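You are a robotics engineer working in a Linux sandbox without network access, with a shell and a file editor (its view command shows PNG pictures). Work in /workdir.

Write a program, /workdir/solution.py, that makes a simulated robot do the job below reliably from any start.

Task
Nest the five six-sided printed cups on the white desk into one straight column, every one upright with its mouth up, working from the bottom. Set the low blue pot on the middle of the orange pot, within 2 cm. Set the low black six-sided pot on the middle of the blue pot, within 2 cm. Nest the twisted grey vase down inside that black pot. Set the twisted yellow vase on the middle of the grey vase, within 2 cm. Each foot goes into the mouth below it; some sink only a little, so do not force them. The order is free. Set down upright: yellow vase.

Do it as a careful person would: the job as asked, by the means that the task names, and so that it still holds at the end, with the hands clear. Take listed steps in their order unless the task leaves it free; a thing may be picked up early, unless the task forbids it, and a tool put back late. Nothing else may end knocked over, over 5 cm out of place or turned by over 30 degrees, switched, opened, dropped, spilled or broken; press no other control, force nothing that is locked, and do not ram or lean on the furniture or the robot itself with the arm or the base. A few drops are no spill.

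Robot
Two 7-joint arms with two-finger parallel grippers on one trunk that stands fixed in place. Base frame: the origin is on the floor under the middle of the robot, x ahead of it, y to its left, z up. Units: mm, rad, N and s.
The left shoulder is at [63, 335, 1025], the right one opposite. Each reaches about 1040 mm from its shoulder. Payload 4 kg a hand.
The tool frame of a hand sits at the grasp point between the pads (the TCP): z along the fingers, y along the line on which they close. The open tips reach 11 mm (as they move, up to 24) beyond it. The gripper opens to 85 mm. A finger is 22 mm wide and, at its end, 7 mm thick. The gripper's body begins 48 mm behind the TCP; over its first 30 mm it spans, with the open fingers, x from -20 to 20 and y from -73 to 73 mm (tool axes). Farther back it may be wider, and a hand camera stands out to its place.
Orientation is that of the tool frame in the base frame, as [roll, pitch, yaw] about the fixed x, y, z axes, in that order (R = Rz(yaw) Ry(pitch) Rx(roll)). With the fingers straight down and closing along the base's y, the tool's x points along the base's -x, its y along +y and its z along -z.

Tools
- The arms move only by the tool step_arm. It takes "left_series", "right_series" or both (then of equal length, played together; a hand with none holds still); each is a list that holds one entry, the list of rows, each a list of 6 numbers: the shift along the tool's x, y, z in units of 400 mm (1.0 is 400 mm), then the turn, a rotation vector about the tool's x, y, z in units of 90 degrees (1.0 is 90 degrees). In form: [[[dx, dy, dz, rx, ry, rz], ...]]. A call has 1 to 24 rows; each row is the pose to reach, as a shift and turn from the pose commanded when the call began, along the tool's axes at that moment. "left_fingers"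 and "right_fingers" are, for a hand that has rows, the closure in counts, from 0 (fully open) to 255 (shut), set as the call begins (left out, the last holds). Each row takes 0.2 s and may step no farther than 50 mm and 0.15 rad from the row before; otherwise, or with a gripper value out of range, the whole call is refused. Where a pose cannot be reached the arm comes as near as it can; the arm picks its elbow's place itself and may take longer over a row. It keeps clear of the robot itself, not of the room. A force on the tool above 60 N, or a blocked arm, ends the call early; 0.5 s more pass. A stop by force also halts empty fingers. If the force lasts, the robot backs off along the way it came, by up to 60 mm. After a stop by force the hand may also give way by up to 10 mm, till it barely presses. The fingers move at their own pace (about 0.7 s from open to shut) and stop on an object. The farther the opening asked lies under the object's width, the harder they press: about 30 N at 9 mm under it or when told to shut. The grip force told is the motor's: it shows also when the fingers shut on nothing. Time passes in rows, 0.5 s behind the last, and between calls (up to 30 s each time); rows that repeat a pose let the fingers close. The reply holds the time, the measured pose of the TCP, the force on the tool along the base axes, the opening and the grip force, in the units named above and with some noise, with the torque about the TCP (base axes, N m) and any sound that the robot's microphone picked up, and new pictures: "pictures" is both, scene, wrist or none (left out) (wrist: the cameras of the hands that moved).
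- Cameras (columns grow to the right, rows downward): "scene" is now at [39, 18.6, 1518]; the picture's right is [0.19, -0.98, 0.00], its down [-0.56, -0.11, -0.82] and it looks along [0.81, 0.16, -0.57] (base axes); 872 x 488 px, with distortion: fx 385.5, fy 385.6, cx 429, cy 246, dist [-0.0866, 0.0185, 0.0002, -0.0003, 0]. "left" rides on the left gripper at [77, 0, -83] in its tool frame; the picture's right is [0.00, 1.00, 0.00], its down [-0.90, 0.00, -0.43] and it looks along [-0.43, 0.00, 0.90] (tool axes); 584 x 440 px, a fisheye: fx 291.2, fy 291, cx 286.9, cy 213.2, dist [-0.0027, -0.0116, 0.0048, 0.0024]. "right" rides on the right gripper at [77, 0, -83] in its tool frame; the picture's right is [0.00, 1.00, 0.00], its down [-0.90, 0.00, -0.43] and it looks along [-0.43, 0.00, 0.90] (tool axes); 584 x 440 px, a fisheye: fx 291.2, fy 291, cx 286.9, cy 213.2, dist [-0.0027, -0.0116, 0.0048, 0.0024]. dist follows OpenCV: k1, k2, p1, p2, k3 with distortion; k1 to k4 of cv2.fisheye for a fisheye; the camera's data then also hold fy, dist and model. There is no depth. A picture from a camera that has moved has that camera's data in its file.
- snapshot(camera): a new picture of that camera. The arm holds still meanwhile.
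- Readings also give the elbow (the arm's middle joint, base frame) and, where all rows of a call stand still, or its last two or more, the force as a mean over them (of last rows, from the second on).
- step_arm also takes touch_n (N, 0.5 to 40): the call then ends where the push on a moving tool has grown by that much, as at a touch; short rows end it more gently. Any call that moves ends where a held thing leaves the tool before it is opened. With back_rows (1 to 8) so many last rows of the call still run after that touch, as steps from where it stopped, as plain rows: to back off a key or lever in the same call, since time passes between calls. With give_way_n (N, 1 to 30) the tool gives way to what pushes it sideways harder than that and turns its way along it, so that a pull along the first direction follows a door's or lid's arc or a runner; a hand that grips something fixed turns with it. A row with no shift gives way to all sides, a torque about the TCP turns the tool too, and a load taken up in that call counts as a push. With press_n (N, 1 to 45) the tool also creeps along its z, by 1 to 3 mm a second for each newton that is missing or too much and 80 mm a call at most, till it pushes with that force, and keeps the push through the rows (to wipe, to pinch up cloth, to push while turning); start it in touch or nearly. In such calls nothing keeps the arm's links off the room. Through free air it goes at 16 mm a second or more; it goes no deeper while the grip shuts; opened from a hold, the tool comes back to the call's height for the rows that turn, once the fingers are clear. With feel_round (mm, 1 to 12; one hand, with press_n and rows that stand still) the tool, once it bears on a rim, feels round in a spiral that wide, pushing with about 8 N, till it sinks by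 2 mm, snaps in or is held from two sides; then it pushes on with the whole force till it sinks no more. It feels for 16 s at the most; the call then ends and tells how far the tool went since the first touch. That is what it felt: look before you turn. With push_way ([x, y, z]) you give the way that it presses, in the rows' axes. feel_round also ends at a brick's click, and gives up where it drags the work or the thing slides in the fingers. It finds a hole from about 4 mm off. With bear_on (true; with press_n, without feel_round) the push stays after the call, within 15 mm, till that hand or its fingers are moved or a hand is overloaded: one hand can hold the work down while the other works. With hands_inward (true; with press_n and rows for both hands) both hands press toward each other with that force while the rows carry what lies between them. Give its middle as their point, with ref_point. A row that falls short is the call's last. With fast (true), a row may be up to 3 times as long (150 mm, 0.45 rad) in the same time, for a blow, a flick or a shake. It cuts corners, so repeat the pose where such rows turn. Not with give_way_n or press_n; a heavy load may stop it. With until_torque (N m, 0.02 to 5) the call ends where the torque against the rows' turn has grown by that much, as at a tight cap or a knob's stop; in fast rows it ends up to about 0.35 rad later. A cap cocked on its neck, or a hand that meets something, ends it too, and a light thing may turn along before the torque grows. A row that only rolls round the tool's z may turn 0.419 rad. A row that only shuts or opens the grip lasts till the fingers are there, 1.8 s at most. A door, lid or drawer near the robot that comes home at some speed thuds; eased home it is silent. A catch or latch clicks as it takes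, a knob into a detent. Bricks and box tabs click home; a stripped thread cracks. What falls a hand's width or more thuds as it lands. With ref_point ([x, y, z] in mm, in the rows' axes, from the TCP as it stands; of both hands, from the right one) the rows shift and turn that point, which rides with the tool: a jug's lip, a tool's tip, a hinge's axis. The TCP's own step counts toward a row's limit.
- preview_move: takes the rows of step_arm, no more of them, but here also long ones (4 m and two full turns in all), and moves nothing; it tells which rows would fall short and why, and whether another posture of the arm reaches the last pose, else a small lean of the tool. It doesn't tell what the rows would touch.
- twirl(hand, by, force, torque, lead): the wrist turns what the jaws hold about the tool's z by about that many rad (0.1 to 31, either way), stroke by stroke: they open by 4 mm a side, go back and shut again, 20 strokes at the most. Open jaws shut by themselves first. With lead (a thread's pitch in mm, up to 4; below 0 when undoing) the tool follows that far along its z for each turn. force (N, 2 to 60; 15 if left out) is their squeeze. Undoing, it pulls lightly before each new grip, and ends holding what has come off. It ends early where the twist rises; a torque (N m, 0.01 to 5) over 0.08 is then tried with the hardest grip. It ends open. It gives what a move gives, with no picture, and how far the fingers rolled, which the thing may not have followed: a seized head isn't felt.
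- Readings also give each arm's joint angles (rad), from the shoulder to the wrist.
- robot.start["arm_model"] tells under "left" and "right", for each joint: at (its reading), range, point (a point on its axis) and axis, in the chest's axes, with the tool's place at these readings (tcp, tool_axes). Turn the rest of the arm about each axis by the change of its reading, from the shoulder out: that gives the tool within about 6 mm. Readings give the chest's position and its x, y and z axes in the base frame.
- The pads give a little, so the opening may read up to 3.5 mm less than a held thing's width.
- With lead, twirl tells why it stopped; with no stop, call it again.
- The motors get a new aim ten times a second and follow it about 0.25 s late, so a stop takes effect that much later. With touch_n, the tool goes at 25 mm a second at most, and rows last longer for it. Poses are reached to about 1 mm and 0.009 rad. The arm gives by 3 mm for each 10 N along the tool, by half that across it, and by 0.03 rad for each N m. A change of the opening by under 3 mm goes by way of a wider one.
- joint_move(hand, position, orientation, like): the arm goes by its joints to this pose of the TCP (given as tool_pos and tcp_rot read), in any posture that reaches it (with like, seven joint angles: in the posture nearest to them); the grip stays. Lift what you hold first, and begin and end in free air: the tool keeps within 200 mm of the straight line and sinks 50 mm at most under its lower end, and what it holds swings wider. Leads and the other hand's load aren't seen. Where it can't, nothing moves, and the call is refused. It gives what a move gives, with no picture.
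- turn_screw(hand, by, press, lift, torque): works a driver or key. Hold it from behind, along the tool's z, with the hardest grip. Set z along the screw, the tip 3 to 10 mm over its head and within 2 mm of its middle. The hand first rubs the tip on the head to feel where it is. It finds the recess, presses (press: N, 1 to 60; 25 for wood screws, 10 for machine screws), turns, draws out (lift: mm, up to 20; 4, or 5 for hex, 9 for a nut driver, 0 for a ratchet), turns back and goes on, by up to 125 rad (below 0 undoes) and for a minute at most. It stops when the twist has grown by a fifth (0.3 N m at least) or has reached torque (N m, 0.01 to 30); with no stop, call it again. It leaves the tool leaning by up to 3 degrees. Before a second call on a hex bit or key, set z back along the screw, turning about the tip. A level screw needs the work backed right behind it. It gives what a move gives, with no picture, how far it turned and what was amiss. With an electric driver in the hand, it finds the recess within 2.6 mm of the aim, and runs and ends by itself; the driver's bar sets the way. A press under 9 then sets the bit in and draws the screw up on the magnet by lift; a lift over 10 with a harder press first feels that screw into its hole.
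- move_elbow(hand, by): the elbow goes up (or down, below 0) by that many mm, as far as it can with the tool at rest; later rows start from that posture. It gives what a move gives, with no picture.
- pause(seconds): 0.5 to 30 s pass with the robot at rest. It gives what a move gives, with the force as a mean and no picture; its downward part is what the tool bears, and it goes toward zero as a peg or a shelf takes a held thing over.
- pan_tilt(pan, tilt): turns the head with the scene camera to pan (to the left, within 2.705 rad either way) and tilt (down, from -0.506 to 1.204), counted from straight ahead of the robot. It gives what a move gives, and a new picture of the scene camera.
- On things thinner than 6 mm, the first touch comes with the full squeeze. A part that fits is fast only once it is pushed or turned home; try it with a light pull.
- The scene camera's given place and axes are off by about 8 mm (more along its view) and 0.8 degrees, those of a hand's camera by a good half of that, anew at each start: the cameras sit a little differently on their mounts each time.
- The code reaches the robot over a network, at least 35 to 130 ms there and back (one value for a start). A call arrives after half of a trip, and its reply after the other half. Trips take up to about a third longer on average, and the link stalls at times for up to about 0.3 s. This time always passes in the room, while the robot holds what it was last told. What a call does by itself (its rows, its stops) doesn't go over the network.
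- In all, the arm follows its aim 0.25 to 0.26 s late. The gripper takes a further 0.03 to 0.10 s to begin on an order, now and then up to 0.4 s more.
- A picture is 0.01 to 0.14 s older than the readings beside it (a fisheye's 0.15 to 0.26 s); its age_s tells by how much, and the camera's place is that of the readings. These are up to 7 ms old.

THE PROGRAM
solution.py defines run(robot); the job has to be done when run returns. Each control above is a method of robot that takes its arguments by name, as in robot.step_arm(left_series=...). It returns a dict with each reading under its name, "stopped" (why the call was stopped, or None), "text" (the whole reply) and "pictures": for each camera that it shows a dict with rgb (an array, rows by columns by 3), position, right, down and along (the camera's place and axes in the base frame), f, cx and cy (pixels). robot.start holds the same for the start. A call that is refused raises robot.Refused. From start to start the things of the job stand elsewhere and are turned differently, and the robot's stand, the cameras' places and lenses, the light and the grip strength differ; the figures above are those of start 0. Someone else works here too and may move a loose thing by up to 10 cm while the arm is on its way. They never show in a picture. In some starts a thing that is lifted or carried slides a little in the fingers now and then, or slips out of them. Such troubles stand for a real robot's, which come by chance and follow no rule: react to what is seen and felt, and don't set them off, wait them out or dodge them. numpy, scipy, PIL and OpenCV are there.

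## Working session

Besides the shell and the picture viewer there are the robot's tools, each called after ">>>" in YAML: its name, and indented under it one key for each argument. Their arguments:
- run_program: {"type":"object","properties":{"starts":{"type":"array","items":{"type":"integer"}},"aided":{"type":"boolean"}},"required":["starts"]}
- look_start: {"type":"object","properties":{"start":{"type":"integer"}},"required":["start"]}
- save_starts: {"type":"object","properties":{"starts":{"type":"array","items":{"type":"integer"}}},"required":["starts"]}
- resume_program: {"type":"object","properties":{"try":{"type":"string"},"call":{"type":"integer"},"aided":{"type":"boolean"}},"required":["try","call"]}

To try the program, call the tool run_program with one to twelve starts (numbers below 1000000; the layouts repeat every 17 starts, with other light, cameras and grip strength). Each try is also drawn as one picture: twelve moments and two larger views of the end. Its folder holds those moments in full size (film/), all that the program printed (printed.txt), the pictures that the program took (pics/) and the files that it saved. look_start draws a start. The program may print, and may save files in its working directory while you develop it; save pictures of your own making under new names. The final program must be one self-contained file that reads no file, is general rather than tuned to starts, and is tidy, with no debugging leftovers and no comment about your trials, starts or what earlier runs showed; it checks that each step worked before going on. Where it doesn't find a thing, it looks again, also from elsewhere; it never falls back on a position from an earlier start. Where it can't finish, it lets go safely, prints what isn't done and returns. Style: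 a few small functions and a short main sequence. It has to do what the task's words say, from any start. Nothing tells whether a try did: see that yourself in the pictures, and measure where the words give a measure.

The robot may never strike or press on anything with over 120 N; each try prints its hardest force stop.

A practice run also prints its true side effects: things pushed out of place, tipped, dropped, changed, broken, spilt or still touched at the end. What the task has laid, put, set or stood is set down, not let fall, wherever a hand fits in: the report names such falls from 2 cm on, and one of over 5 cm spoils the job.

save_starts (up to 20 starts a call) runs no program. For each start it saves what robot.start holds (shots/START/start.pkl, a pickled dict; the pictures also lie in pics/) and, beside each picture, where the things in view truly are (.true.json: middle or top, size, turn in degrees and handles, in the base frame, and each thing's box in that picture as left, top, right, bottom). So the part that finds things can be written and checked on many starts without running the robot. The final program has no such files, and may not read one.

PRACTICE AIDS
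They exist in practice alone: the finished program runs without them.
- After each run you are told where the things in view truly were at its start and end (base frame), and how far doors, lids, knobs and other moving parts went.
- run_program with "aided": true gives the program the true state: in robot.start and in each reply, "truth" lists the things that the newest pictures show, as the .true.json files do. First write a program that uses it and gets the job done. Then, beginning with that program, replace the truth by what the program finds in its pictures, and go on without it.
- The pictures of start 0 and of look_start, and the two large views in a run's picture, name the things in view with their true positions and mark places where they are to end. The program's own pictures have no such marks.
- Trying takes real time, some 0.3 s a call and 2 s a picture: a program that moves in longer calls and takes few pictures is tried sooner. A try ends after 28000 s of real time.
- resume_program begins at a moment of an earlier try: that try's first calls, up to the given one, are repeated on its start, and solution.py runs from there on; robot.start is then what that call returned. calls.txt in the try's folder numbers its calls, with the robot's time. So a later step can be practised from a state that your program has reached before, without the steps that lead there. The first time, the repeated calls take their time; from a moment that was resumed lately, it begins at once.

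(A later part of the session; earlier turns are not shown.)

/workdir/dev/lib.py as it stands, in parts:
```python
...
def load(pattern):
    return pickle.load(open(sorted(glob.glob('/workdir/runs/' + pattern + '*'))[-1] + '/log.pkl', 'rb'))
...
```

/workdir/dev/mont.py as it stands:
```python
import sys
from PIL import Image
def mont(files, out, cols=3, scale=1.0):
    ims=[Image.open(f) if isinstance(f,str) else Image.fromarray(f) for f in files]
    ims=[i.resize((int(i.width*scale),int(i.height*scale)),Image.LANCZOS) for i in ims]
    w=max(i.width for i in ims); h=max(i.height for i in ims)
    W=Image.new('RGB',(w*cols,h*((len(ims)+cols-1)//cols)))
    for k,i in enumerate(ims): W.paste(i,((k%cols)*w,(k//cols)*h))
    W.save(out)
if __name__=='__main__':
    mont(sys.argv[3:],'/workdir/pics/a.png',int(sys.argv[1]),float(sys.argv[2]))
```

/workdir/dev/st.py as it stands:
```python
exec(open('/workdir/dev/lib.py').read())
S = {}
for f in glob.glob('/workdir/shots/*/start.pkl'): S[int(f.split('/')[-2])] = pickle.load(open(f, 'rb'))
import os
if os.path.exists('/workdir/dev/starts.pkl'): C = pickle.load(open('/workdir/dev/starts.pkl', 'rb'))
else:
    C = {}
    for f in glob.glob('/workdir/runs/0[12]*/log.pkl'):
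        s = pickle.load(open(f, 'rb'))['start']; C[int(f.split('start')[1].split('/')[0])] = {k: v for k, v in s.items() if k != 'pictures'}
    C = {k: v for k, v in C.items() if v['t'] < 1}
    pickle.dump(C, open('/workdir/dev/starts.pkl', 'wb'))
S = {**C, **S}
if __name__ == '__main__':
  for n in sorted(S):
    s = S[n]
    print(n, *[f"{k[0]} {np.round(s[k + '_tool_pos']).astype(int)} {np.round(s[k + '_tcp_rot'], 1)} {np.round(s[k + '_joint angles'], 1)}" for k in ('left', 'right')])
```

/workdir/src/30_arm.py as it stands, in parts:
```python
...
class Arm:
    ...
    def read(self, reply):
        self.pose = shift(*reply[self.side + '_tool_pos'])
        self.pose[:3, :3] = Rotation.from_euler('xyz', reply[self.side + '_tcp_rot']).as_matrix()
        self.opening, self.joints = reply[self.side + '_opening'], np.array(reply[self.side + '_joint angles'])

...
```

View /workdir/runs/023_start316/film.png

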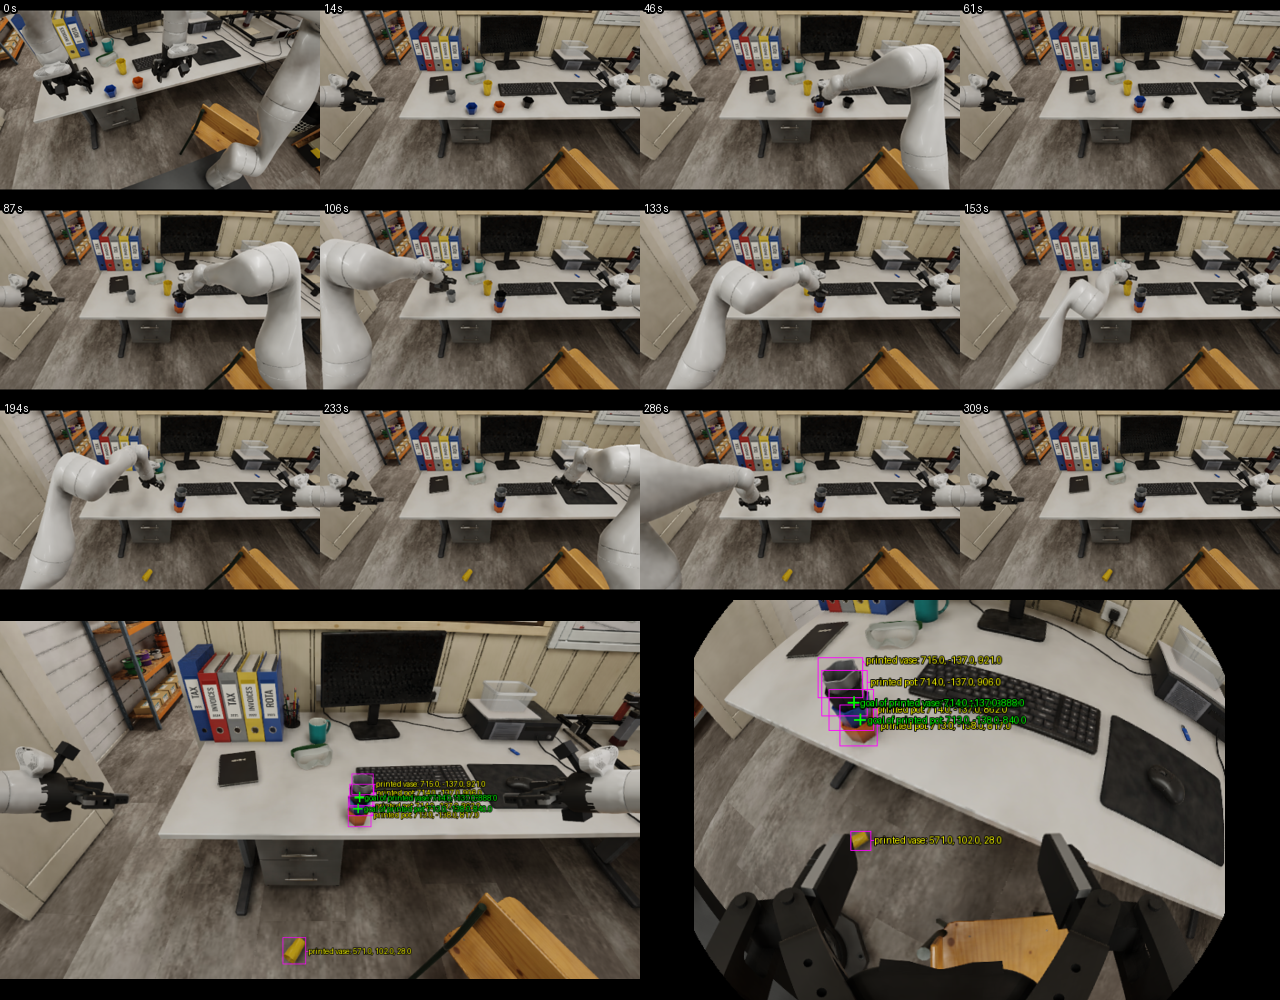

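```bash
cd /workdir && python3 dev/st.py | tail -32; ls runs/023_start316; cat runs/023_start316/printed.txt; grep -n -i "left the\|stopp" runs/023_start316/calls.txt | head; head -c 1500 runs/023_start316/calls.txt
```

```text
243 l [ 402  224 1095] [3.1 0.  3.1] [-0.1  0.1 -0.4  1.6  0.1  1.4  2.8] r [ 364  -95 1168] [-3.1  0.   3.1] [ 0.6  0.2 -0.   1.3  0.   1.7  2.5]
244 l [ 409  210 1147] [ 3.1  0.  -3.1] [-0.3  0.2 -0.7  1.4  0.1  1.6  2.7] r [ 419 -190 1124] [-3.1  0.  -3.1] [-0.3  0.3 -0.9  1.4  0.2  1.6  2.5]
245 l [ 419  189 1131] [-3.1  0.  -3.1] [-0.2  0.2 -0.7  1.4  0.1  1.6  2.6] r [ 348 -142 1176] [3.1 0.  3.1] [0.6 0.1 0.  1.4 0.  1.7 2.6]
246 l [ 363   99 1164] [-3.1  0.   3.1] [ 0.5  0.2 -0.1  1.3  0.   1.7  2.5] r [ 401 -226 1096] [3.1 0.  3.1] [-0.7  0.4 -1.4  1.6  0.4  1.5  2.4]
251 l [ 413  203 1129] [-3.1  0.   3.1] [-0.2  0.2 -0.7  1.4  0.1  1.6  2.7] r [ 432 -159 1118] [ 3.1  0.  -3.1] [ 0.   0.3 -0.6  1.4  0.2  1.6  2.6]
252 l [ 413  202 1152] [-3.1  0.   3.1] [ 0.1  0.2 -0.3  1.3  0.1  1.6  2.7] r [ 420 -187 1099] [-3.1  0.  -3.1] [-0.2  0.3 -0.8  1.5  0.2  1.5  2.6]
253 l [ 436  145 1111] [-3.1  0.  -3.1] [ 0.1  0.3 -0.5  1.3  0.1  1.5  2.6] r [ 436 -146 1136] [3.1 0.  3.1] [ 0.   0.3 -0.6  1.3  0.2  1.6  2.5]
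254 l [ 432  158 1127] [-3.1  0.  -3.1] [-0.1  0.3 -0.7  1.3  0.2  1.6  2.5] r [ 358 -115 1168] [3.1 0.  3.1] [ 0.6  0.1 -0.1  1.3  0.   1.7  2.5]
255 l [ 356  122 1146] [-3.1  0.  -3.1] [ 0.2  0.1 -0.5  1.4  0.1  1.6  2.5] r [ 429 -166 1107] [-3.1  0.   3.1] [-0.1  0.3 -0.7  1.4  0.2  1.5  2.6]
256 l [ 438  142 1085] [-3.1  0.  -3.1] [-0.1  0.3 -0.7  1.4  0.2  1.5  2.5] r [ 423 -181 1085] [ 3.1  0.  -3.1] [-0.2  0.3 -0.7  1.5  0.2  1.4  2.6]
311 l [ 291  589 1087] [ 3.1  0.  -3.1] [-0.6  0.1  0.2  1.6 -0.   1.4 -2.3] r [ 420 -187 1133] [3.1 0.  3.1] [-0.3  0.3 -0.9  1.4  0.2  1.6  2.6]
315 l [ 454  596 1061] [-3.1  0.  -3.1] [-0.2  0.4  0.7  1.3 -0.3  1.5 -2.3] r [ 412 -205 1110] [3.1 0.  3.1] [-0.6  0.4 -1.3  1.5  0.4  1.6  2.4]
1001 l [ 439  137 1096] [3.1 0.  3.1] [ 0.   0.3 -0.7  1.4  0.2  1.5  2.5] r [ 352 -133 1170] [3.1 0.  3.1] [ 0.6  0.1 -0.   1.4  0.   1.7  2.6]
1002 l [ 417  194 1151] [ 3.1  0.  -3.1] [-0.   0.2 -0.5  1.3  0.1  1.6  2.7] r [ 337 -168 1177] [-3.1  0.   3.1] [ 0.3  0.  -0.2  1.4  0.   1.7  2.6]
1003 l [ 432  158 1146] [ 3.1  0.  -3.1] [ 0.   0.3 -0.6  1.3  0.2  1.6  2.6] r [ 414 -200 1133] [3.1 0.  3.1] [-0.4  0.3 -0.9  1.4  0.2  1.6  2.6]
1004 l [ 423  181 1132] [-3.1  0.  -3.1] [-0.2  0.3 -0.8  1.4  0.2  1.6  2.6] r [ 346 -148 1169] [-3.1  0.  -3.1] [0.6 0.1 0.  1.4 0.  1.7 2.6]
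1005 l [ 434  151 1100] [3.1 0.  3.1] [ 0.1  0.3 -0.4  1.4  0.1  1.5  2.6] r [ 424 -179 1129] [3.1 0.  3.1] [-0.1  0.2 -0.6  1.4  0.1  1.6  2.6]
1006 l [ 338  164 1190] [3.1 0.  3.1] [ 0.5  0.  -0.   1.4  0.   1.7  2.6] r [ 443 -124 1126] [3.1 0.  3.1] [ 0.1  0.3 -0.5  1.2  0.2  1.6  2.5]
1007 l [ 432  158 1085] [-3.1  0.   3.1] [-0.2  0.4 -1.   1.4  0.3  1.5  2.4] r [ 414 -200 1139] [ 3.1  0.  -3.1] [-0.3  0.2 -0.9  1.4  0.2  1.6  2.6]
1008 l [ 411  207 1121] [-3.1  0.   3.1] [-0.2  0.2 -0.7  1.5  0.1  1.5  2.7] r [ 351 -134 1164] [-3.1  0.   3.1] [ 0.5  0.1 -0.1  1.4  0.   1.7  2.5]
1009 l [ 398  229 1184] [-3.1  0.   3.1] [-0.4  0.2 -0.8  1.3  0.1  1.7  2.7] r [ 425 -174 1102] [-3.1  0.  -3.1] [-0.3  0.3 -0.9  1.4  0.3  1.5  2.5]
1010 l [ 402  223 1155] [-3.1  0.   3.1] [-0.2  0.2 -0.7  1.4  0.1  1.6  2.7] r [ 427 -170 1122] [ 3.1  0.  -3.1] [-0.1  0.3 -0.6  1.4  0.2  1.6  2.6]
1011 l [ 433  154 1116] [-3.1  0.   3.1] [ 0.   0.3 -0.6  1.3  0.2  1.6  2.6] r [ 391 -243 1149] [3.1 0.  3.1] [-0.8  0.3 -1.5  1.4  0.4  1.7  2.5]
1012 l [ 451   88 1097] [3.1 0.  3.1] [ 0.3  0.4 -0.4  1.2  0.1  1.5  2.5] r [ 382 -257 1152] [-3.1  0.   3.1] [ 2.2 -0.5  1.3  1.5  0.5  1.8  2.3]
1013 l [ 360  111 1173] [-3.1  0.   3.1] [ 0.5  0.1 -0.2  1.3  0.   1.7  2.5] r [ 422 -183 1110] [3.1 0.  3.1] [-0.2  0.3 -0.8  1.4  0.2  1.5  2.5]
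1014 l [ 405  218 1157] [ 3.1  0.  -3.1] [-0.1  0.1 -0.5  1.4  0.1  1.6  2.8] r [ 430 -164 1150] [ 3.1  0.  -3.1] [ 0.   0.3 -0.6  1.3  0.1  1.7  2.6]
1015 l [ 355  123 1177] [-3.1  0.  -3.1] [ 0.5  0.1 -0.1  1.3  0.   1.7  2.5] r [ 397 -232 1168] [3.1 0.  3.1] [-0.7  0.3 -1.4  1.3  0.3  1.7  2.5]
1016 l [ 402  224 1151] [-3.1  0.   3.1] [-0.7  0.4 -1.4  1.4  0.4  1.7  2.4] r [ 433 -156 1145] [-3.1  0.   3.1] [ 0.   0.3 -0.6  1.3  0.2  1.6  2.6]
1017 l [ 423  180 1150] [-3.1  0.  -3.1] [-0.1  0.2 -0.6  1.3  0.1  1.6  2.6] r [ 414 -200 1130] [-3.1  0.  -3.1] [-0.4  0.3 -0.9  1.4  0.2  1.6  2.6]
1018 l [ 411  205 1095] [3.1 0.  3.1] [ 0.   0.2 -0.4  1.5  0.1  1.5  2.7] r [ 421 -186 1122] [-3.1 -0.   3.1] [-0.3  0.3 -0.9  1.4  0.2  1.6  2.5]
1019 l [ 406  215 1122] [ 3.1  0.  -3.1] [-0.2  0.2 -0.6  1.5  0.1  1.5  2.7] r [ 433 -155 1138] [-3.1  0.  -3.1] [ 0.   0.3 -0.6  1.3  0.2  1.6  2.6]
1020 l [ 411  205 1144] [ 3.1  0.  -3.1] [-0.2  0.2 -0.7  1.4  0.1  1.6  2.7] r [ 432 -156 1099] [3.1 0.  3.1] [-0.   0.3 -0.7  1.4  0.2  1.5  2.5]
calls.txt
film
film.png
pics
printed.txt
solution.py
the left arm stopped: stopped in row 15 (left hand): the held thing left the tool; the commanded pose is now the measured one
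the yellow cup is not to be seen
the yellow cup is not to be seen
not done: the yellow cup is not in the column
1 5.4 s step_arm
2 6.4 s step_arm
3 11.8 s step_arm
4 12.8 s step_arm
5 14.2 s pan_tilt
6 14.2 s snapshot
7 14.7 s snapshot
8 25.6 s step_arm
9 25.7 s snapshot
10 28.0 s step_arm
11 28.1 s snapshot
12 31.6 s step_arm
13 31.6 s snapshot
14 33.4 s step_arm
15 34.8 s step_arm
16 34.9 s snapshot
17 39.0 s step_arm
18 39.1 s snapshot
19 41.4 s step_arm
20 41.5 s snapshot
21 46.2 s step_arm
22 48.5 s step_arm
23 48.6 s snapshot
24 50.4 s step_arm
25 52.0 s step_arm
26 52.1 s snapshot
27 56.0 s step_arm
28 59.9 s joint_move
29 61.0 s pan_tilt
30 61.1 s snapshot
31 61.2 s snapshot
32 67.6 s step_arm
33 67.7 s snapshot
34 69.9 s step_arm
35 70.0 s snapshot
36 73.5 s step_arm
37 73.6 s snapshot
38 75.5 s step_arm
39 77.0 s step_arm
40 77.0 s snapshot
41 80.2 s step_arm
42 80.3 s snapshot
43 82.6 s step_arm
44 82.7 s snapshot
45 87.3 s step_arm
46 90.2 s step_arm
47 90.3 s snapshot
48 92.2 s step_arm
49 93.8 s step_arm
50 93.9 s snapshot
51 97.8 s step_arm
52 98.9 s pan_tilt
53 99.0 s snapshot
54 99.1 s snapshot
55 105.7 s step_arm
56 105.8 s snapshot
57 108.0 s step_arm
58 108.2 s snapshot
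59 111.6 s step_arm
60 111.8 s snapshot
61 113.6 s step_arm
62 115.0 s step_arm
63 115.2 s snapshot
64 119.1 s step_arm
65 119.2 s snapshot
66 121.4 s step_arm
67 121.5 s snapshot
68 126.6 s step_arm
69 130.0 s step_arm
70 133.2 s step_arm
71 133.3 s snapshot
72 135.0 s step_arm
73 136.6 s step_arm
74 136.7 s snapshot
75 142.2 s step_arm
76 143.3 s pan_tilt
77 143.4 s snapshot
78 143.5 s snapshot
79 
```

```bash
cd /workdir && python3 dev/slips.py 2>&1 | tail -30
```

```text
012_start201 47 black move row 9/23 from [ 746. -446.  885.] at [ 724. -299.  916.] foot 81 v [-17. 111.  19.] tilt 1 -> [830.0, -490.0, 824.0] tilt 82 d [ 106. -191.]
013_start206 105 yellow move row 7/15 from [852.  86. 935.] at [ 758.   75. 1005.] foot 119 v [-100.  -12.   62.] tilt 1 -> [889.0, 73.0, 846.0] tilt 39 d [130.  -2.]
014_start210 87 black move row 11/11 from [ 779. -212.  882.] at [748. -60. 960.] foot 125 v [0. 0. 0.] tilt 0 -> [782.0, -70.0, 817.0] tilt 0 d [ 34. -10.]
017_start214 49 black move row 11/11 from [ 809. -298.  875.] at [ 668. -238.  954.] foot 119 v [0. 0. 0.] tilt 1 -> [707.0, -246.0, 817.0] tilt 0 d [39. -8.]
017_start215 87 yellow move row 8/19 from [688. 226. 926.] at [671. 103. 988.] foot 102 v [ -14. -111.   46.] tilt 0 -> [722.0, 248.0, 818.0] tilt 86 d [ 51. 145.]
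017_start215 126 yellow move row 18/21 from [760. 400. 927.] at [ 663.   54. 1061.] foot 175 v [ -31. -113.   41.] tilt 0 -> [695.0, 132.0, 843.0] tilt 0 d [32. 78.]
018_start221 63 grey move row 11/17 from [734. 294. 907.] at [711. 116. 983.] foot 125 v [ -16. -111.   44.] tilt 1 -> [719.0, 253.0, 829.0] tilt 0 d [  8. 137.]
020_start242 17 yellow move row 15/18 from [ 862. -105.  928.] at [ 726. -356.  900.] foot 14 v [ -58. -107.    0.] tilt 1 
020_start242 52 blue move row 8/24 from [848.  34. 861.] at [814. -86. 887.] foot 53 v [ -35. -115.    0.] tilt 82 -> [866.0, 6.0, 817.0] tilt 0 d [52. 92.]
020_start242 127 grey move row 8/19 from [682. 328. 908.] at [669. 207. 957.] foot 99 v [ -14. -114.   38.] tilt 1 -> [398.0, 182.0, 28.0] tilt 84 d [-271.  -25.]
020_start244 78 blue move row 13/17 from [720. 277. 872.] at [739.  40. 902.] foot 68 v [   9. -117.   12.] tilt 0 -> [740.0, 134.0, 817.0] tilt 0 d [ 1. 94.]
020_start244 170 grey move row 14/24 from [ 719. -483.  906.] at [ 735. -223.  974.] foot 116 v [  7. 111.  27.] tilt 1 -> [704.0, -290.0, 818.0] tilt 84 d [-31. -67.]
021_start252 33 grey move row 10/24 from [741. 268. 907.] at [765. 262. 899.] foot 41 v [18. -6. -7.] tilt 0 -> [763.0, 323.0, 818.0] tilt 84 d [-2. 60.]
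```

>>> save_starts:
  starts: [1021,1022,1023,1024,1025,1026,1027,1028,1029,1030,1031,1032,1033,1034,1035,1036,1037,1038,1039,1040]

```text
shots/1021: start.pkl, pics/000_scene.true.json, pics/000_right.true.json, pics/000_left.true.json
shots/1022: start.pkl, pics/000_scene.true.json, pics/000_right.true.json, pics/000_left.true.json
shots/1023: start.pkl, pics/000_scene.true.json, pics/000_right.true.json, pics/000_left.true.json
shots/1024: start.pkl, pics/000_scene.true.json, pics/000_right.true.json, pics/000_left.true.json
shots/1025: start.pkl, pics/000_scene.true.json, pics/000_right.true.json, pics/000_left.true.json
shots/1026: start.pkl, pics/000_scene.true.json, pics/000_right.true.json, pics/000_left.true.json
shots/1027: start.pkl, pics/000_scene.true.json, pics/000_right.true.json, pics/000_left.true.json
shots/1028: start.pkl, pics/000_scene.true.json, pics/000_right.true.json, pics/000_left.true.json
shots/1029: start.pkl, pics/000_scene.true.json, pics/000_right.true.json, pics/000_left.true.json
shots/1030: start.pkl, pics/000_scene.true.json, pics/000_right.true.json, pics/000_left.true.json
shots/1031: start.pkl, pics/000_scene.true.json, pics/000_right.true.json, pics/000_left.true.json
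shots/1032: start.pkl, pics/000_scene.true.json, pics/000_right.true.json, pics/000_left.true.json
shots/1033: start.pkl, pics/000_scene.true.json, pics/000_right.true.json, pics/000_left.true.json
shots/1034: start.pkl, pics/000_scene.true.json, pics/000_right.true.json, pics/000_left.true.json
shots/1035: start.pkl, pics/000_scene.true.json, pics/000_right.true.json, pics/000_left.true.json
shots/1036: start.pkl, pics/000_scene.true.json, pics/000_right.true.json, pics/000_left.true.json
shots/1037: start.pkl, pics/000_scene.true.json, pics/000_right.true.json, pics/000_left.true.json
shots/1038: start.pkl, pics/000_scene.true.json, pics/000_right.true.json, pics/000_left.true.json
shots/1039: start.pkl, pics/000_scene.true.json, pics/000_right.true.json, pics/000_left.true.json
shots/1040: start.pkl, pics/000_scene.true.json, pics/000_right.true.json, pics/000_left.true.json
```

>>> save_starts:
  starts: [1041,1042,1043,1044,1045,1046,1047,1048,1049,1050,1051,1052,1053,1054,1055,1056,1057,1058,1059,1060]

```text
shots/1041: start.pkl, pics/000_scene.true.json, pics/000_right.true.json, pics/000_left.true.json
shots/1042: start.pkl, pics/000_scene.true.json, pics/000_right.true.json, pics/000_left.true.json
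shots/1043: start.pkl, pics/000_scene.true.json, pics/000_right.true.json, pics/000_left.true.json
shots/1044: start.pkl, pics/000_scene.true.json, pics/000_right.true.json, pics/000_left.true.json
shots/1045: start.pkl, pics/000_scene.true.json, pics/000_right.true.json, pics/000_left.true.json
shots/1046: start.pkl, pics/000_scene.true.json, pics/000_right.true.json, pics/000_left.true.json
shots/1047: start.pkl, pics/000_scene.true.json, pics/000_right.true.json, pics/000_left.true.json
shots/1048: start.pkl, pics/000_scene.true.json, pics/000_right.true.json, pics/000_left.true.json
shots/1049: start.pkl, pics/000_scene.true.json, pics/000_right.true.json, pics/000_left.true.json
shots/1050: start.pkl, pics/000_scene.true.json, pics/000_right.true.json, pics/000_left.true.json
shots/1051: start.pkl, pics/000_scene.true.json, pics/000_right.true.json, pics/000_left.true.json
shots/1052: start.pkl, pics/000_scene.true.json, pics/000_right.true.json, pics/000_left.true.json
shots/1053: start.pkl, pics/000_scene.true.json, pics/000_right.true.json, pics/000_left.true.json
shots/1054: start.pkl, pics/000_scene.true.json, pics/000_right.true.json, pics/000_left.true.json
shots/1055: start.pkl, pics/000_scene.true.json, pics/000_right.true.json, pics/000_left.true.json
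shots/1056: start.pkl, pics/000_scene.true.json, pics/000_right.true.json, pics/000_left.true.json
shots/1057: start.pkl, pics/000_scene.true.json, pics/000_right.true.json, pics/000_left.true.json
shots/1058: start.pkl, pics/000_scene.true.json, pics/000_right.true.json, pics/000_left.true.json
shots/1059: start.pkl, pics/000_scene.true.json, pics/000_right.true.json, pics/000_left.true.json
shots/1060: start.pkl, pics/000_scene.true.json, pics/000_right.true.json, pics/000_left.true.json
```

>>> save_starts:
  starts: [1061,1062,1063,1064,1065,1066,1067,1068,1069,1070,1071,1072,1073,1074,1075,1076,1077,1078,1079,1080]

```text
shots/1061: start.pkl, pics/000_scene.true.json, pics/000_right.true.json, pics/000_left.true.json
shots/1062: start.pkl, pics/000_scene.true.json, pics/000_right.true.json, pics/000_left.true.json
shots/1063: start.pkl, pics/000_scene.true.json, pics/000_right.true.json, pics/000_left.true.json
shots/1064: start.pkl, pics/000_scene.true.json, pics/000_right.true.json, pics/000_left.true.json
shots/1065: start.pkl, pics/000_scene.true.json, pics/000_right.true.json, pics/000_left.true.json
shots/1066: start.pkl, pics/000_scene.true.json, pics/000_right.true.json, pics/000_left.true.json
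shots/1067: start.pkl, pics/000_scene.true.json, pics/000_right.true.json, pics/000_left.true.json
shots/1068: start.pkl, pics/000_scene.true.json, pics/000_right.true.json, pics/000_left.true.json
shots/1069: start.pkl, pics/000_scene.true.json, pics/000_right.true.json, pics/000_left.true.json
shots/1070: start.pkl, pics/000_scene.true.json, pics/000_right.true.json, pics/000_left.true.json
shots/1071: start.pkl, pics/000_scene.true.json, pics/000_right.true.json, pics/000_left.true.json
shots/1072: start.pkl, pics/000_scene.true.json, pics/000_right.true.json, pics/000_left.true.json
shots/1073: start.pkl, pics/000_scene.true.json, pics/000_right.true.json, pics/000_left.true.json
shots/1074: start.pkl, pics/000_scene.true.json, pics/000_right.true.json, pics/000_left.true.json
shots/1075: start.pkl, pics/000_scene.true.json, pics/000_right.true.json, pics/000_left.true.json
shots/1076: start.pkl, pics/000_scene.true.json, pics/000_right.true.json, pics/000_left.true.json
shots/1077: start.pkl, pics/000_scene.true.json, pics/000_right.true.json, pics/000_left.true.json
shots/1078: start.pkl, pics/000_scene.true.json, pics/000_right.true.json, pics/000_left.true.json
shots/1079: start.pkl, pics/000_scene.true.json, pics/000_right.true.json, pics/000_left.true.json
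shots/1080: start.pkl, pics/000_scene.true.json, pics/000_right.true.json, pics/000_left.true.json
```

>>> save_starts:
  starts: [1081,1082,1083,1084,1085,1086,1087,1088,1089,1090,1091,1092,1093,1094,1095,1096,1097,1098,1099,1100]

```text
shots/1081: start.pkl, pics/000_scene.true.json, pics/000_right.true.json, pics/000_left.true.json
shots/1082: start.pkl, pics/000_scene.true.json, pics/000_right.true.json, pics/000_left.true.json
shots/1083: start.pkl, pics/000_scene.true.json, pics/000_right.true.json, pics/000_left.true.json
shots/1084: start.pkl, pics/000_scene.true.json, pics/000_right.true.json, pics/000_left.true.json
shots/1085: start.pkl, pics/000_scene.true.json, pics/000_right.true.json, pics/000_left.true.json
shots/1086: start.pkl, pics/000_scene.true.json, pics/000_right.true.json, pics/000_left.true.json
shots/1087: start.pkl, pics/000_scene.true.json, pics/000_right.true.json, pics/000_left.true.json
shots/1088: start.pkl, pics/000_scene.true.json, pics/000_right.true.json, pics/000_left.true.json
shots/1089: start.pkl, pics/000_scene.true.json, pics/000_right.true.json, pics/000_left.true.json
shots/1090: start.pkl, pics/000_scene.true.json, pics/000_right.true.json, pics/000_left.true.json
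shots/1091: start.pkl, pics/000_scene.true.json, pics/000_right.true.json, pics/000_left.true.json
shots/1092: start.pkl, pics/000_scene.true.json, pics/000_right.true.json, pics/000_left.true.json
shots/1093: start.pkl, pics/000_scene.true.json, pics/000_right.true.json, pics/000_left.true.json
shots/1094: start.pkl, pics/000_scene.true.json, pics/000_right.true.json, pics/000_left.true.json
shots/1095: start.pkl, pics/000_scene.true.json, pics/000_right.true.json, pics/000_left.true.json
shots/1096: start.pkl, pics/000_scene.true.json, pics/000_right.true.json, pics/000_left.true.json
shots/1097: start.pkl, pics/000_scene.true.json, pics/000_right.true.json, pics/000_left.true.json
shots/1098: start.pkl, pics/000_scene.true.json, pics/000_right.true.json, pics/000_left.true.json
shots/1099: start.pkl, pics/000_scene.true.json, pics/000_right.true.json, pics/000_left.true.json
shots/1100: start.pkl, pics/000_scene.true.json, pics/000_right.true.json, pics/000_left.true.json
```

>>> save_starts:
  starts: [1101,1102,1103,1104,1105,1106,1107,1108,1109,1110,1111,1112,1113,1114,1115,1116,1117,1118,1119,1120]

```text
shots/1101: start.pkl, pics/000_scene.true.json, pics/000_right.true.json, pics/000_left.true.json
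shots/1102: start.pkl, pics/000_scene.true.json, pics/000_right.true.json, pics/000_left.true.json
shots/1103: start.pkl, pics/000_scene.true.json, pics/000_right.true.json, pics/000_left.true.json
shots/1104: start.pkl, pics/000_scene.true.json, pics/000_right.true.json, pics/000_left.true.json
shots/1105: start.pkl, pics/000_scene.true.json, pics/000_right.true.json, pics/000_left.true.json
shots/1106: start.pkl, pics/000_scene.true.json, pics/000_right.true.json, pics/000_left.true.json
shots/1107: start.pkl, pics/000_scene.true.json, pics/000_right.true.json, pics/000_left.true.json
shots/1108: start.pkl, pics/000_scene.true.json, pics/000_right.true.json, pics/000_left.true.json
shots/1109: start.pkl, pics/000_scene.true.json, pics/000_right.true.json, pics/000_left.true.json
shots/1110: start.pkl, pics/000_scene.true.json, pics/000_right.true.json, pics/000_left.true.json
shots/1111: start.pkl, pics/000_scene.true.json, pics/000_right.true.json, pics/000_left.true.json
shots/1112: start.pkl, pics/000_scene.true.json, pics/000_right.true.json, pics/000_left.true.json
shots/1113: start.pkl, pics/000_scene.true.json, pics/000_right.true.json, pics/000_left.true.json
shots/1114: start.pkl, pics/000_scene.true.json, pics/000_right.true.json, pics/000_left.true.json
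shots/1115: start.pkl, pics/000_scene.true.json, pics/000_right.true.json, pics/000_left.true.json
shots/1116: start.pkl, pics/000_scene.true.json, pics/000_right.true.json, pics/000_left.true.json
shots/1117: start.pkl, pics/000_scene.true.json, pics/000_right.true.json, pics/000_left.true.json
shots/1118: start.pkl, pics/000_scene.true.json, pics/000_right.true.json, pics/000_left.true.json
shots/1119: start.pkl, pics/000_scene.true.json, pics/000_right.true.json, pics/000_left.true.json
shots/1120: start.pkl, pics/000_scene.true.json, pics/000_right.true.json, pics/000_left.true.json
```

```bash
cd /workdir && cat > dev/st2.py <<'EOF'
__name__ = 'x'
exec(open('/workdir/dev/st.py').read())
pickle.dump({n: {k: v for k, v in s.items() if k != 'pictures'} for n, s in S.items()}, open('/workdir/dev/allstarts.pkl', 'wb'))
print(len(S))
for side in ('left', 'right'):
    J = np.array([S[n][side + '_joint angles'] for n in sorted(S)]); P = np.array([S[n][side + '_tool_pos'] for n in sorted(S)])
    R = np.array([S[n][side + '_tcp_rot'] for n in sorted(S)])
    print(side, 'min', J.min(0), P.min(0), 'max', J.max(0), P.max(0), np.abs(R).min(0), np.abs(R).max(0))
    for n, j, p in zip(sorted(S), J, P):
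        if j[6] < 2.2 or j[1] < 0 or abs(j[0]) > 0.85 or abs(p[1]) > 270 or abs(p[1]) < 60: print(n, n % 17, side, p.round(), j.round(2), np.round(S[n][side + '_elbow']))
print(S[0]['arm_model']['left'])
EOF
python3 dev/st2.py; cat dev/lib.py
```

```text
180
left min [-0.89 -0.78 -1.58  1.11 -0.38  1.41 -2.85] [ 291.2   65.4 1060.6] max [2.36 0.46 1.41 1.64 0.77 1.89 2.89] [ 471.6  595.9 1190.2] [3.14 0.   3.14] [3.14 0.   3.14]
11 11 left [ 379.  261. 1190.] [ 2.19 -0.5   1.24  1.38  0.49  1.89  2.32] [ 183.  486. 1399.]
207 3 left [ 395.  237. 1119.] [ 2.3  -0.59  1.3   1.57  0.57  1.72  2.18] [ 219.  494. 1378.]
311 5 left [ 291.  589. 1087.] [-0.64  0.08  0.23  1.64 -0.02  1.42 -2.27] [  85.  355. 1444.]
315 9 left [ 454.  596. 1061.] [-0.17  0.44  0.69  1.32 -0.28  1.47 -2.3 ] [ 238.  366. 1403.]
1025 5 left [ 296.  589. 1176.] [-0.55  0.09  0.33  1.35 -0.03  1.7  -2.27] [  91.  353. 1443.]
1031 11 left [ 382.  256. 1174.] [-0.89  0.34 -1.58  1.38  0.35  1.76  2.51] [ 135.  446. 1422.]
1033 13 left [ 307.  578. 1152.] [-0.78  0.09  0.01  1.43 -0.    1.63 -2.35] [  83.  358. 1443.]
1040 3 left [ 450.  304. 1110.] [ 1.02  0.38  1.41  1.48 -0.38  1.6  -2.78] [ 156.  197. 1414.]
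1048 11 left [ 452.  302. 1081.] [ 0.96  0.33  1.24  1.55 -0.32  1.48 -2.85] [ 151.  218. 1420.]
1060 6 left [ 462.  285. 1102.] [-0.6   0.38 -1.04  1.4   0.32  1.54  2.72] [ 180.  422. 1416.]
1108 3 left [ 463.  284. 1086.] [ 2.36 -0.78  1.36  1.5   0.77  1.76  2.25] [ 273.  528. 1330.]
1110 5 left [ 296.  588. 1189.] [-0.39  0.09  0.51  1.31 -0.04  1.75 -2.25] [  96.  350. 1444.]
1119 14 left [ 328.  184. 1185.] [ 0.5  -0.01  0.    1.43  0.    1.73  2.65] [  59.  336. 1446.]
right min [-0.9  -0.54 -1.6   1.18 -0.    1.45  2.27] [ 327.3 -321.5 1080.7] max [2.28 0.63 1.57 1.6  0.63 1.82 2.67] [ 469.   -80.4 1189.8] [3.14 0.   3.14] [3.14 0.   3.14]
9 9 right [ 384. -254. 1125.] [ 2.18 -0.54  1.27  1.59  0.52  1.7   2.26] [ 189. -496. 1389.]
213 9 right [ 379. -261. 1132.] [ 2.12 -0.51  1.26  1.58  0.49  1.71  2.31] [ 176. -495. 1392.]
214 10 right [ 464. -283. 1104.] [-0.7   0.53 -1.38  1.39  0.52  1.63  2.52] [ 211. -472. 1392.]
1012 9 right [ 382. -257. 1152.] [ 2.16 -0.5   1.27  1.51  0.48  1.76  2.32] [ 177. -488. 1398.]
1029 9 right [ 461. -288. 1092.] [-0.72  0.53 -1.38  1.44  0.52  1.59  2.52] [ 207. -477. 1392.]
1046 9 right [ 465. -282. 1095.] [-0.66  0.47 -1.25  1.42  0.44  1.57  2.59] [ 198. -453. 1404.]
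1049 12 right [ 398. -231. 1168.] [ 2.28 -0.34  1.57  1.4   0.34  1.74  2.49] [ 156. -426. 1426.]
1063 9 right [ 438. -322. 1085.] [-0.9   0.56 -1.54  1.53  0.56  1.59  2.52] [ 187. -509. 1382.]
1079 8 right [ 469. -275. 1087.] [-0.68  0.63 -1.5   1.42  0.63  1.65  2.4 ] [ 240. -489. 1368.]
1081 10 right [ 397. -233. 1177.] [ 2.27 -0.33  1.57  1.37  0.34  1.76  2.5 ] [ 152. -422. 1430.]
1089 1 right [ 327. -185. 1188.] [ 0.46 -0.01 -0.03  1.42  0.    1.74  2.65] [  58. -338. 1447.]
1097 9 right [ 372. -272. 1132.] [ 2.   -0.44  1.26  1.6   0.42  1.67  2.41] [ 143. -483. 1409.]
1114 9 right [ 367. -278. 1182.] [ 2.   -0.42  1.23  1.45  0.4   1.82  2.45] [ 137. -476. 1413.]
{'at': [0.50911, 0.09879, -0.09372, 1.35909, 0.00925, 1.68424, 2.5405], 'range': [[-3.05433, 3.05433], [-2.19911, 2.19911], [-3.05433, 3.05433], [0.03491, 2.53073], [-3.05433, 3.05433], [-2.04204, 2.04204], [-3.05433, 3.05433]], 'point': [[60.0, 330.0, -128.4], [62.6, 334.7, 0.0], [83.8, 330.2, 209.4], [98.3, 314.8, 418.8], [265.5, 192.4, 442.4], [352.2, 132.7, 454.4], [352.1, 132.6, 286.9]], 'axis': [[0.0, 0.0, -1.0], [0.4873, 0.8732, 0.0], [0.0861, -0.048, 0.9951], [0.5665, 0.824, -0.0092], [0.8193, -0.5621, 0.1131], [0.5657, 0.8246, 0.0], [-0.0001, 0.0, -1.0]], 'slides': [False, False, False, False, False, False, False], 'tcp': [352.1, 132.6, 144.9], 'tool_axes': [[-1.0, 0.0001, 0.0001], [0.0001, 1.0, 0.0], [-0.0001, 0.0, -1.0]]}
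import glob, pickle, json, sys, time
exec(''.join(open(f).read() for f in sorted(glob.glob('/workdir/src/[0-9]*.py'))))
sys.path.insert(0, '/workdir/dev')
from mont import mont
np.set_printoptions(precision=2, suppress=True, linewidth=170)
NAMES = ['blue', 'orange', 'black', 'grey', 'yellow']
CUPS = {c.name: c for c in make_cups()}
YAW0 = dict(blue=0, orange=0, black=0, grey=-3, yellow=4.5)
def tpose(n, t):
    return shift(*t['centre'][:2], DESK + CUPS[n].height) @ turn('z', np.radians(t['yaw'] + YAW0[n]))
def toolpose(e):
    T = np.eye(4); T[:3, :3] = e['R']; T[:3, 3] = e['p']; return T
def overlay(view, cup, pose, size=300):
    uv = view.project(carry(pose, cup.outline))
    c = (uv.min(0) + uv.max(0)) / 2; h = np.ptp(uv, axis=0).max() / 2 + 12; z = size / 2 / h
    M = np.array([[z, 0, size / 2 - z * c[0]], [0, z, size / 2 - z * c[1]]], float)
    im = cv2.warpAffine((255 * (view.rgb / 255.) ** 0.7).astype('uint8'), M, (size, size), flags=cv2.INTER_CUBIC)
    for p in uv * z + M[:, 2]: cv2.circle(im, tuple(int(v) for v in np.round(p)), 1, (0, 255, 0), -1)
    return im
def rpose(r, side):
    T = shift(*r[side + '_tool_pos']); T[:3, :3] = Rotation.from_euler('xyz', r[side + '_tcp_rot']).as_matrix(); return T
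def printed(truth): return [t for t in truth or [] if 'printed' in t['name']]
def survey_views(s):
    L = pickle.load(open(f'/workdir/runs/007_start{s}/log.pkl','rb'))
    out = {}
    for e in L['log']:
        for k, p in e['reply']['pictures'].items():
            if k == 'scene': out[k] = View(p)
            else:
                m0 = np.linalg.inv(rpose(L['start'], k)) @ camera_pose(L['start']['pictures'][k])
                m, sc = fit_fingers(p, m0)
                out[k] = View(p, rpose(L['log'][3]['reply'], k) @ m)
    return out, dict(zip(NAMES, printed(L['log'][-1]['reply']['truth'])))
def load(pattern):
    return pickle.load(open(sorted(glob.glob('/workdir/runs/' + pattern + '*'))[-1] + '/log.pkl', 'rb'))
def pics(L, lo, hi):
    return [p['rgb'] for e in L['log'][lo-1:hi] for p in e['reply']['pictures'].values()]
```

```bash
cd /workdir && python3 - <<'EOF'
import json
for n in (1001, 1040):
    d = json.load(open(f'shots/{n}/pics/000_scene.true.json'))
    d = d if isinstance(d, list) else d.get('things', d)
    for t in d: print({k: v for k, v in t.items() if k not in ('box',)})
EOF
cat dev/proxy.py; cat dev/mock.py | head -120
```

```text
{'name': 'printed pot', 'centre': [770.0, -31.0, 817.0], 'size': [76.0, 76.0, 55.0], 'yaw': -3.0, 'tilt': 0, 'foot_top_z': [790.0, 845.0]}
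{'name': 'printed pot', 'centre': [627.0, -90.0, 817.0], 'size': [76.0, 76.0, 55.0], 'yaw': -68.0, 'tilt': 0, 'foot_top_z': [790.0, 845.0]}
{'name': 'printed pot', 'centre': [625.0, -257.0, 817.0], 'size': [76.0, 76.0, 55.0], 'yaw': -172.0, 'tilt': 0, 'foot_top_z': [790.0, 845.0]}
{'name': 'printed vase', 'centre': [670.0, 263.0, 829.0], 'size': [64.0, 64.0, 78.0], 'yaw': -72.0, 'tilt': 0, 'foot_top_z': [790.0, 868.0]}
{'name': 'printed vase', 'centre': [710.0, 113.0, 843.0], 'size': [64.0, 64.0, 106.0], 'yaw': 134.0, 'tilt': 0, 'foot_top_z': [790.0, 896.0]}
{'name': 'printed pot', 'centre': [599.0, 346.0, 817.0], 'size': [76.0, 76.0, 55.0], 'yaw': -62.0, 'tilt': 0, 'foot_top_z': [790.0, 845.0]}
{'name': 'printed pot', 'centre': [586.0, 5.0, 817.0], 'size': [76.0, 76.0, 55.0], 'yaw': 20.0, 'tilt': 0, 'foot_top_z': [790.0, 845.0]}
{'name': 'printed pot', 'centre': [682.0, -278.0, 817.0], 'size': [76.0, 76.0, 55.0], 'yaw': 144.0, 'tilt': 0, 'foot_top_z': [790.0, 845.0]}
{'name': 'printed vase', 'centre': [616.0, 213.0, 829.0], 'size': [64.0, 64.0, 78.0], 'yaw': 32.0, 'tilt': 0, 'foot_top_z': [790.0, 868.0]}
{'name': 'printed vase', 'centre': [714.0, 59.0, 843.0], 'size': [64.0, 64.0, 106.0], 'yaw': -102.0, 'tilt': 0, 'foot_top_z': [790.0, 896.0]}


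import pickle, sys, time
EV = []
def note(*a):
    EV.append((len(PROXY.log), PROXY.t) + a)
class Proxy:
    def __init__(s, robot):
        s.robot, s.start, s.log, s.truth, s.t = robot, robot.start, [], robot.start.get('truth'), 0
        s.Refused = robot.Refused
    def __getattr__(s, name):
        def call(**kw):
            r = getattr(s.robot, name)(**kw)
            if "left_force" in r: s.last = r
            if r.get('truth'): s.truth = r['truth']
            s.t = r.get('t', s.t)
            s.log.append(dict(call=name, kw=kw, reply=r, fn=[f for f in (sys._getframe(i).f_code.co_name for i in range(1, 4))]))
            return r
        return call

def _wrap(cls, name, after):
    f = getattr(cls, name)
    def g(self, *a, **k):
        r = f(self, *a, **k)
        after(self, r, *a, **k)
        return r
    setattr(cls, name, g)
_find = find
LAST = [None]
def find(*a):
    LAST[0] = _find(*a)
    return LAST[0]
_spot = Job.spot
def spot(self, cup, view, *a, **k):
    before = cup.pose
    try: return _spot(self, cup, view, *a, **k)
    finally: note('spot', sys._getframe(1).f_code.co_name, cup.name, before, None if LAST[0][0] is None else LAST[0][0].copy(), LAST[0][1], view.pose, PROXY.truth)
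Job.spot = spot
_wrap(Job, 'survey', lambda j, r: note('survey', len(j.column), {c.name: c.pose for c in j.cups}, PROXY.truth))
_wrap(Job, 'insert', lambda j, r, arm, base, seat: note('insert', arm.cup.name + ('' if r else ' FAILED') + ' rel%.0f' % (np.degrees(np.arctan2(*(np.linalg.inv(base.pose) @ arm.pose @ arm.hold)[1::-1, 0])) % 60), arm.side, arm.pose @ arm.hold, base.pose.copy(), arm.cup.height, PROXY.last[arm.side + '_force'], PROXY.last['stopped']))
_ff = find_fallen
def find_fallen(cup, spots, views):
    r = _ff(cup, spots, views)
    note('spot', 'hunt', cup.name, shift(*sys._getframe(1).f_locals['point']), r[0], r[1], views[-1].pose, PROXY.truth)
    return r
_tinit = Trouble.__init__
def _ti(self, *a):
    _tinit(self, *a); note('trouble', *a)
Trouble.__init__ = _ti

_run = run
def run(robot):
    global PROXY
    PROXY = Proxy(robot)
    try: _run(PROXY)
    finally: pickle.dump(dict(start=robot.start, log=PROXY.log, ev=EV), open('log.pkl', 'wb'))
"""Kinematic stand-in for the robot: checks control flow and planning only."""
exec(open('/workdir/dev/lib.py').read())
LAY = pickle.load(open('/workdir/dev/layouts.pkl','rb'))
START = pickle.load(open('/workdir/shots/0/start.pkl','rb'))
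class Refused(Exception): pass
class Mock:
    Refused = Refused
    def __init__(s, truth):
        s.start, s.truth = START, truth
        s.T = {k: rpose(START, k) for k in ('left','right')}; s.open = dict(left=85., right=85.); s.held = {}
        s.calls = 0; s.notes = []; s.worst = 0; s.tight = 99
    def reply(s, stopped=None):
        r = dict(stopped=stopped, pictures={k: dict(START['pictures'][k], side=k) for k in START['pictures']})
        for k, T in s.T.items():
            r[k+'_tool_pos'] = place(T).tolist(); r[k+'_tcp_rot'] = Rotation.from_matrix(T[:3,:3]).as_euler('xyz').tolist(); r[k+'_opening'] = s.open[k]; r[k+'_force'] = [0,0,0]; r[k+'_joint angles'] = POSTURE
        return r
    def snapshot(s, camera): return s.reply()
    def pan_tilt(s, pan, tilt): return s.reply()
    def support(s, n):
        c, P = CUPS[n], s.truth[n]
        low = carry(P, c.outline)[:, 2].min()
        for m, Q in list(s.truth.items())[::-1]:
            if m != n and np.linalg.norm((place(Q) - place(P))[:2]) < 10 and Q[2,3] < P[2,3] and tilt(P) < 2: return low - (Q[2,3] - c.sink[1] + 1)
        return low - DESK
    def step_arm(s, touch_n=None, **kw):
        s.calls += 1
        k = 'left' if 'left_series' in kw else 'right'
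        rows = np.array(kw[k+'_series'][0]); assert 1 <= len(rows) <= 24 and np.isfinite(rows).all()
        f = kw.get(k+'_fingers')
        if f == 255:
            s.open[k] = 0
            for n, P in s.truth.items():
                q = carry(np.linalg.inv(P), place(s.T[k])[None])[0]
                if np.hypot(*q[:2]) < 6 and -CUPS[n].height < q[2] < 5 and (k not in s.held or q[2] > -20):
                    s.held[k] = n, np.linalg.inv(s.T[k]) @ P; s.open[k] = 2*CUPS[n].mouth; s.notes.append(f"{k[0]}:{n[:3]} t{tilt(P):.0f} L{np.degrees(leaning(s.T[k])):.0f}")
        if f == 0:
            if k in s.held: s.notes.append(f">t{tilt(s.truth[s.held[k][0]]):.0f} L{np.degrees(leaning(s.T[k])):.0f}"); assert s.support(s.held[k][0]) < 6, s.support(s.held[k][0])
            s.open[k] = 85.; s.held.pop(k, None)
        T0 = s.T[k]
        for r in rows:
            D = np.eye(4); D[:3,3] = r[:3]*400; D[:3,:3] = Rotation.from_rotvec(r[3:]*np.pi/2).as_matrix()
            T = T0 @ D
            assert np.linalg.norm(place(T)-place(s.T[k])) <= 50 and Rotation.from_matrix(T[:3,:3] @ s.T[k][:3,:3].T).magnitude() <= 0.15
            s.T[k] = T
            st = np.linalg.norm(place(T) - 309.5*T[:3,2] - [63, 335 if k=='left' else -335, 1025]); s.worst = max(s.worst, st)
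            if k in s.held:
                n, H = s.held[k]; s.truth[n] = T @ H
                if touch_n and s.support(n) < 0: return s.reply('touch')
        return s.reply()
def fake_find(cup, poses, spread, *views):
    P = M.truth[cup.name]
    if not len(poses): return None, 0
    ok = (np.linalg.norm(place(poses) - place(P), axis=1) < 12) & (poses[:, :3, 2] @ P[:3, 2] > 0.9)
    return (P.copy(), 0.7) if ok.any() else (None, 0.0)
find = fake_find
def find_standing(cup, views): return M.truth[cup.name].copy() if tilt(M.truth[cup.name]) < 5 else None
def find_fallen(cup, spots, views): return M.truth[cup.name].copy(), 0.7 * (np.abs(M.truth[cup.name][:2, 3] - spots[:, :2, 3]).max(1).min() < 20)
def changed(points, *a): return np.ones(points.shape[:-1], bool)
def fit_fingers(picture, mount): return mount, 0.9
class View:
    def __init__(s, picture, pose=None): s.lens = picture; s.pose = camera_pose(picture) if pose is None else pose
    def project(s, p): return p
    def colour(s, p, name):
        x, y = p[..., 0], p[..., 1]
        return ((x > 560) & (y < 480) & ~((x > 810) & (y < -160)) & (x < 960)).astype(float)
def go(truth, label):
    global M
    M = Mock(truth); t0 = time.time()
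    import io, contextlib
    buf = io.StringIO()
    with contextlib.redirect_stdout(buf): run(M)
    label += ' ' + ';'.join(sorted(set(buf.getvalue().splitlines())))
    z = [M.truth[n] for n in CUPS]
    ok = all(np.linalg.norm((place(a)-place(b))[:2]) < 5 and a[2,3] < b[2,3] and tilt(b) < 3 for a, b in zip(z, z[1:]))
    print(label, 'OK' if ok else 'FAIL', M.calls, f'st{M.worst:.0f} {time.time()-t0:.0f}s', ' '.join(a + b for a, b in zip(M.notes[::2], M.notes[1::2]) if ' t0 ' not in a)[:150], len(M.notes)//2)
    return ok
if __name__ == '__main__':
    rng = np.random.default_rng(1)
    for i in range(int(sys.argv[2])):
        T = LAY[i % 17]
        truth = {n: tpose(n, T[n]) for n in CUPS}
        label = str(i)
        if sys.argv[1] != 'plain':
            n = list(CUPS)[1 + i % 4]; c = CUPS[n]
            while True:
                xy = np.array(T['orange']['centre'][:2]) + rng.uniform([-170, -250], [40, 250])
                if xy[0] > 590 and all(np.linalg.norm(xy - T[m]['centre'][:2]) > 95 for m in CUPS if m != n): break
            h = rng.uniform(-np.pi, np.pi)
            truth[n] = shift(*xy, 0) @ turn('z', h) @ (c.lying if sys.argv[1] == 'lying' else c.tipped(np.pi)) @ turn('z', rng.uniform(0, 6))
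            label += f' {n} {xy.round()} h{np.degrees(h):.0f}'
        go(truth, label)
```

```bash
cd /workdir && python3 - <<'EOF'
import json, glob, numpy as np
from collections import defaultdict
D = defaultdict(list)
for f in glob.glob('shots/*/pics/000_scene.true.json'):
    n = int(f.split('/')[1]); d = json.load(open(f)); d = d if isinstance(d, list) else d.get('things', d)
    d = [t for t in d if 'printed' in t['name']]
    if len(d) == 5: D[n % 17].append((n, [tuple(int(v) for v in t['centre'][:2]) for t in d]))
for k in sorted(D)[:4]:
    for r in sorted(D[k]): print(k, r)
EOF
ls runs/023_start316/pics | tail -40 | head -30; ls runs/023_start316/film
```

```text
0 (0, [(650, 21), (794, -74), (674, -270), (735, 294), (783, 83)])
0 (1003, [(650, 21), (794, -74), (674, -270), (735, 294), (783, 83)])
0 (1020, [(650, 21), (794, -74), (674, -270), (735, 294), (783, 83)])
0 (1037, [(650, 21), (794, -74), (674, -270), (735, 294), (783, 83)])
0 (1054, [(650, 21), (794, -74), (674, -270), (735, 294), (783, 83)])
0 (1071, [(650, 21), (794, -74), (674, -270), (735, 294), (783, 83)])
0 (1088, [(650, 21), (794, -74), (674, -270), (735, 294), (783, 83)])
0 (1105, [(650, 21), (794, -74), (674, -270), (735, 294), (783, 83)])
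1 (1, [(850, 9), (741, -180), (711, -331), (728, 275), (872, -84)])
1 (1004, [(850, 9), (741, -180), (711, -331), (728, 275), (872, -84)])
1 (1021, [(850, 9), (741, -180), (711, -331), (728, 275), (872, -84)])
1 (1038, [(850, 9), (741, -180), (711, -331), (728, 275), (872, -84)])
1 (1055, [(850, 9), (741, -180), (711, -331), (728, 275), (872, -84)])
1 (1072, [(850, 9), (741, -180), (711, -331), (728, 275), (872, -84)])
1 (1089, [(850, 9), (741, -180), (711, -331), (728, 275), (872, -84)])
1 (1106, [(850, 9), (741, -180), (711, -331), (728, 275), (872, -84)])
2 (2, [(787, -26), (650, -60), (704, -319), (660, 228), (852, 85)])
2 (1005, [(787, -26), (650, -60), (704, -319), (660, 228), (852, 85)])
2 (1022, [(787, -26), (650, -60), (704, -319), (660, 228), (852, 85)])
2 (1039, [(787, -26), (650, -60), (704, -319), (660, 228), (852, 85)])
2 (1056, [(787, -26), (650, -60), (704, -319), (660, 228), (852, 85)])
2 (1073, [(787, -26), (650, -60), (704, -319), (660, 228), (852, 85)])
2 (1090, [(787, -26), (650, -60), (704, -319), (660, 228), (852, 85)])
2 (1107, [(787, -26), (650, -60), (704, -319), (660, 228), (852, 85)])
3 (3, [(599, 346), (586, 5), (682, -278), (616, 213), (714, 59)])
3 (1006, [(599, 346), (586, 5), (682, -278), (616, 213), (714, 59)])
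3 (1023, [(599, 346), (586, 5), (682, -278), (616, 213), (714, 59)])
3 (1040, [(599, 346), (586, 5), (682, -278), (616, 213), (714, 59)])
3 (1057, [(599, 346), (586, 5), (682, -278), (616, 213), (714, 59)])
3 (1074, [(599, 346), (586, 5), (682, -278), (616, 213), (714, 59)])
3 (1091, [(599, 346), (586, 5), (682, -278), (616, 213), (714, 59)])
3 (1108, [(599, 346), (586, 5), (682, -278), (616, 213), (714, 59)])
167_right.json
167_right.png
171_left.json
171_left.png
173_left.json
173_left.png
175_left.json
175_left.png
177_left.json
177_left.png
181_right.json
181_right.png
183_right.json
183_right.png
185_right.json
185_right.png
187_right.json
187_right.png
190_left.json
190_left.png
193_left.json
193_left.png
195_left.json
195_left.png
197_left.json
197_left.png
200_right.json
200_right.png
202_right.json
202_right.png
00_0s.png
01_14s.png
02_46s.png
03_61s.png
04_87s.png
05_106s.png
06_133s.png
07_153s.png
08_194s.png
09_233s.png
10_286s.png
11_309s.png
```

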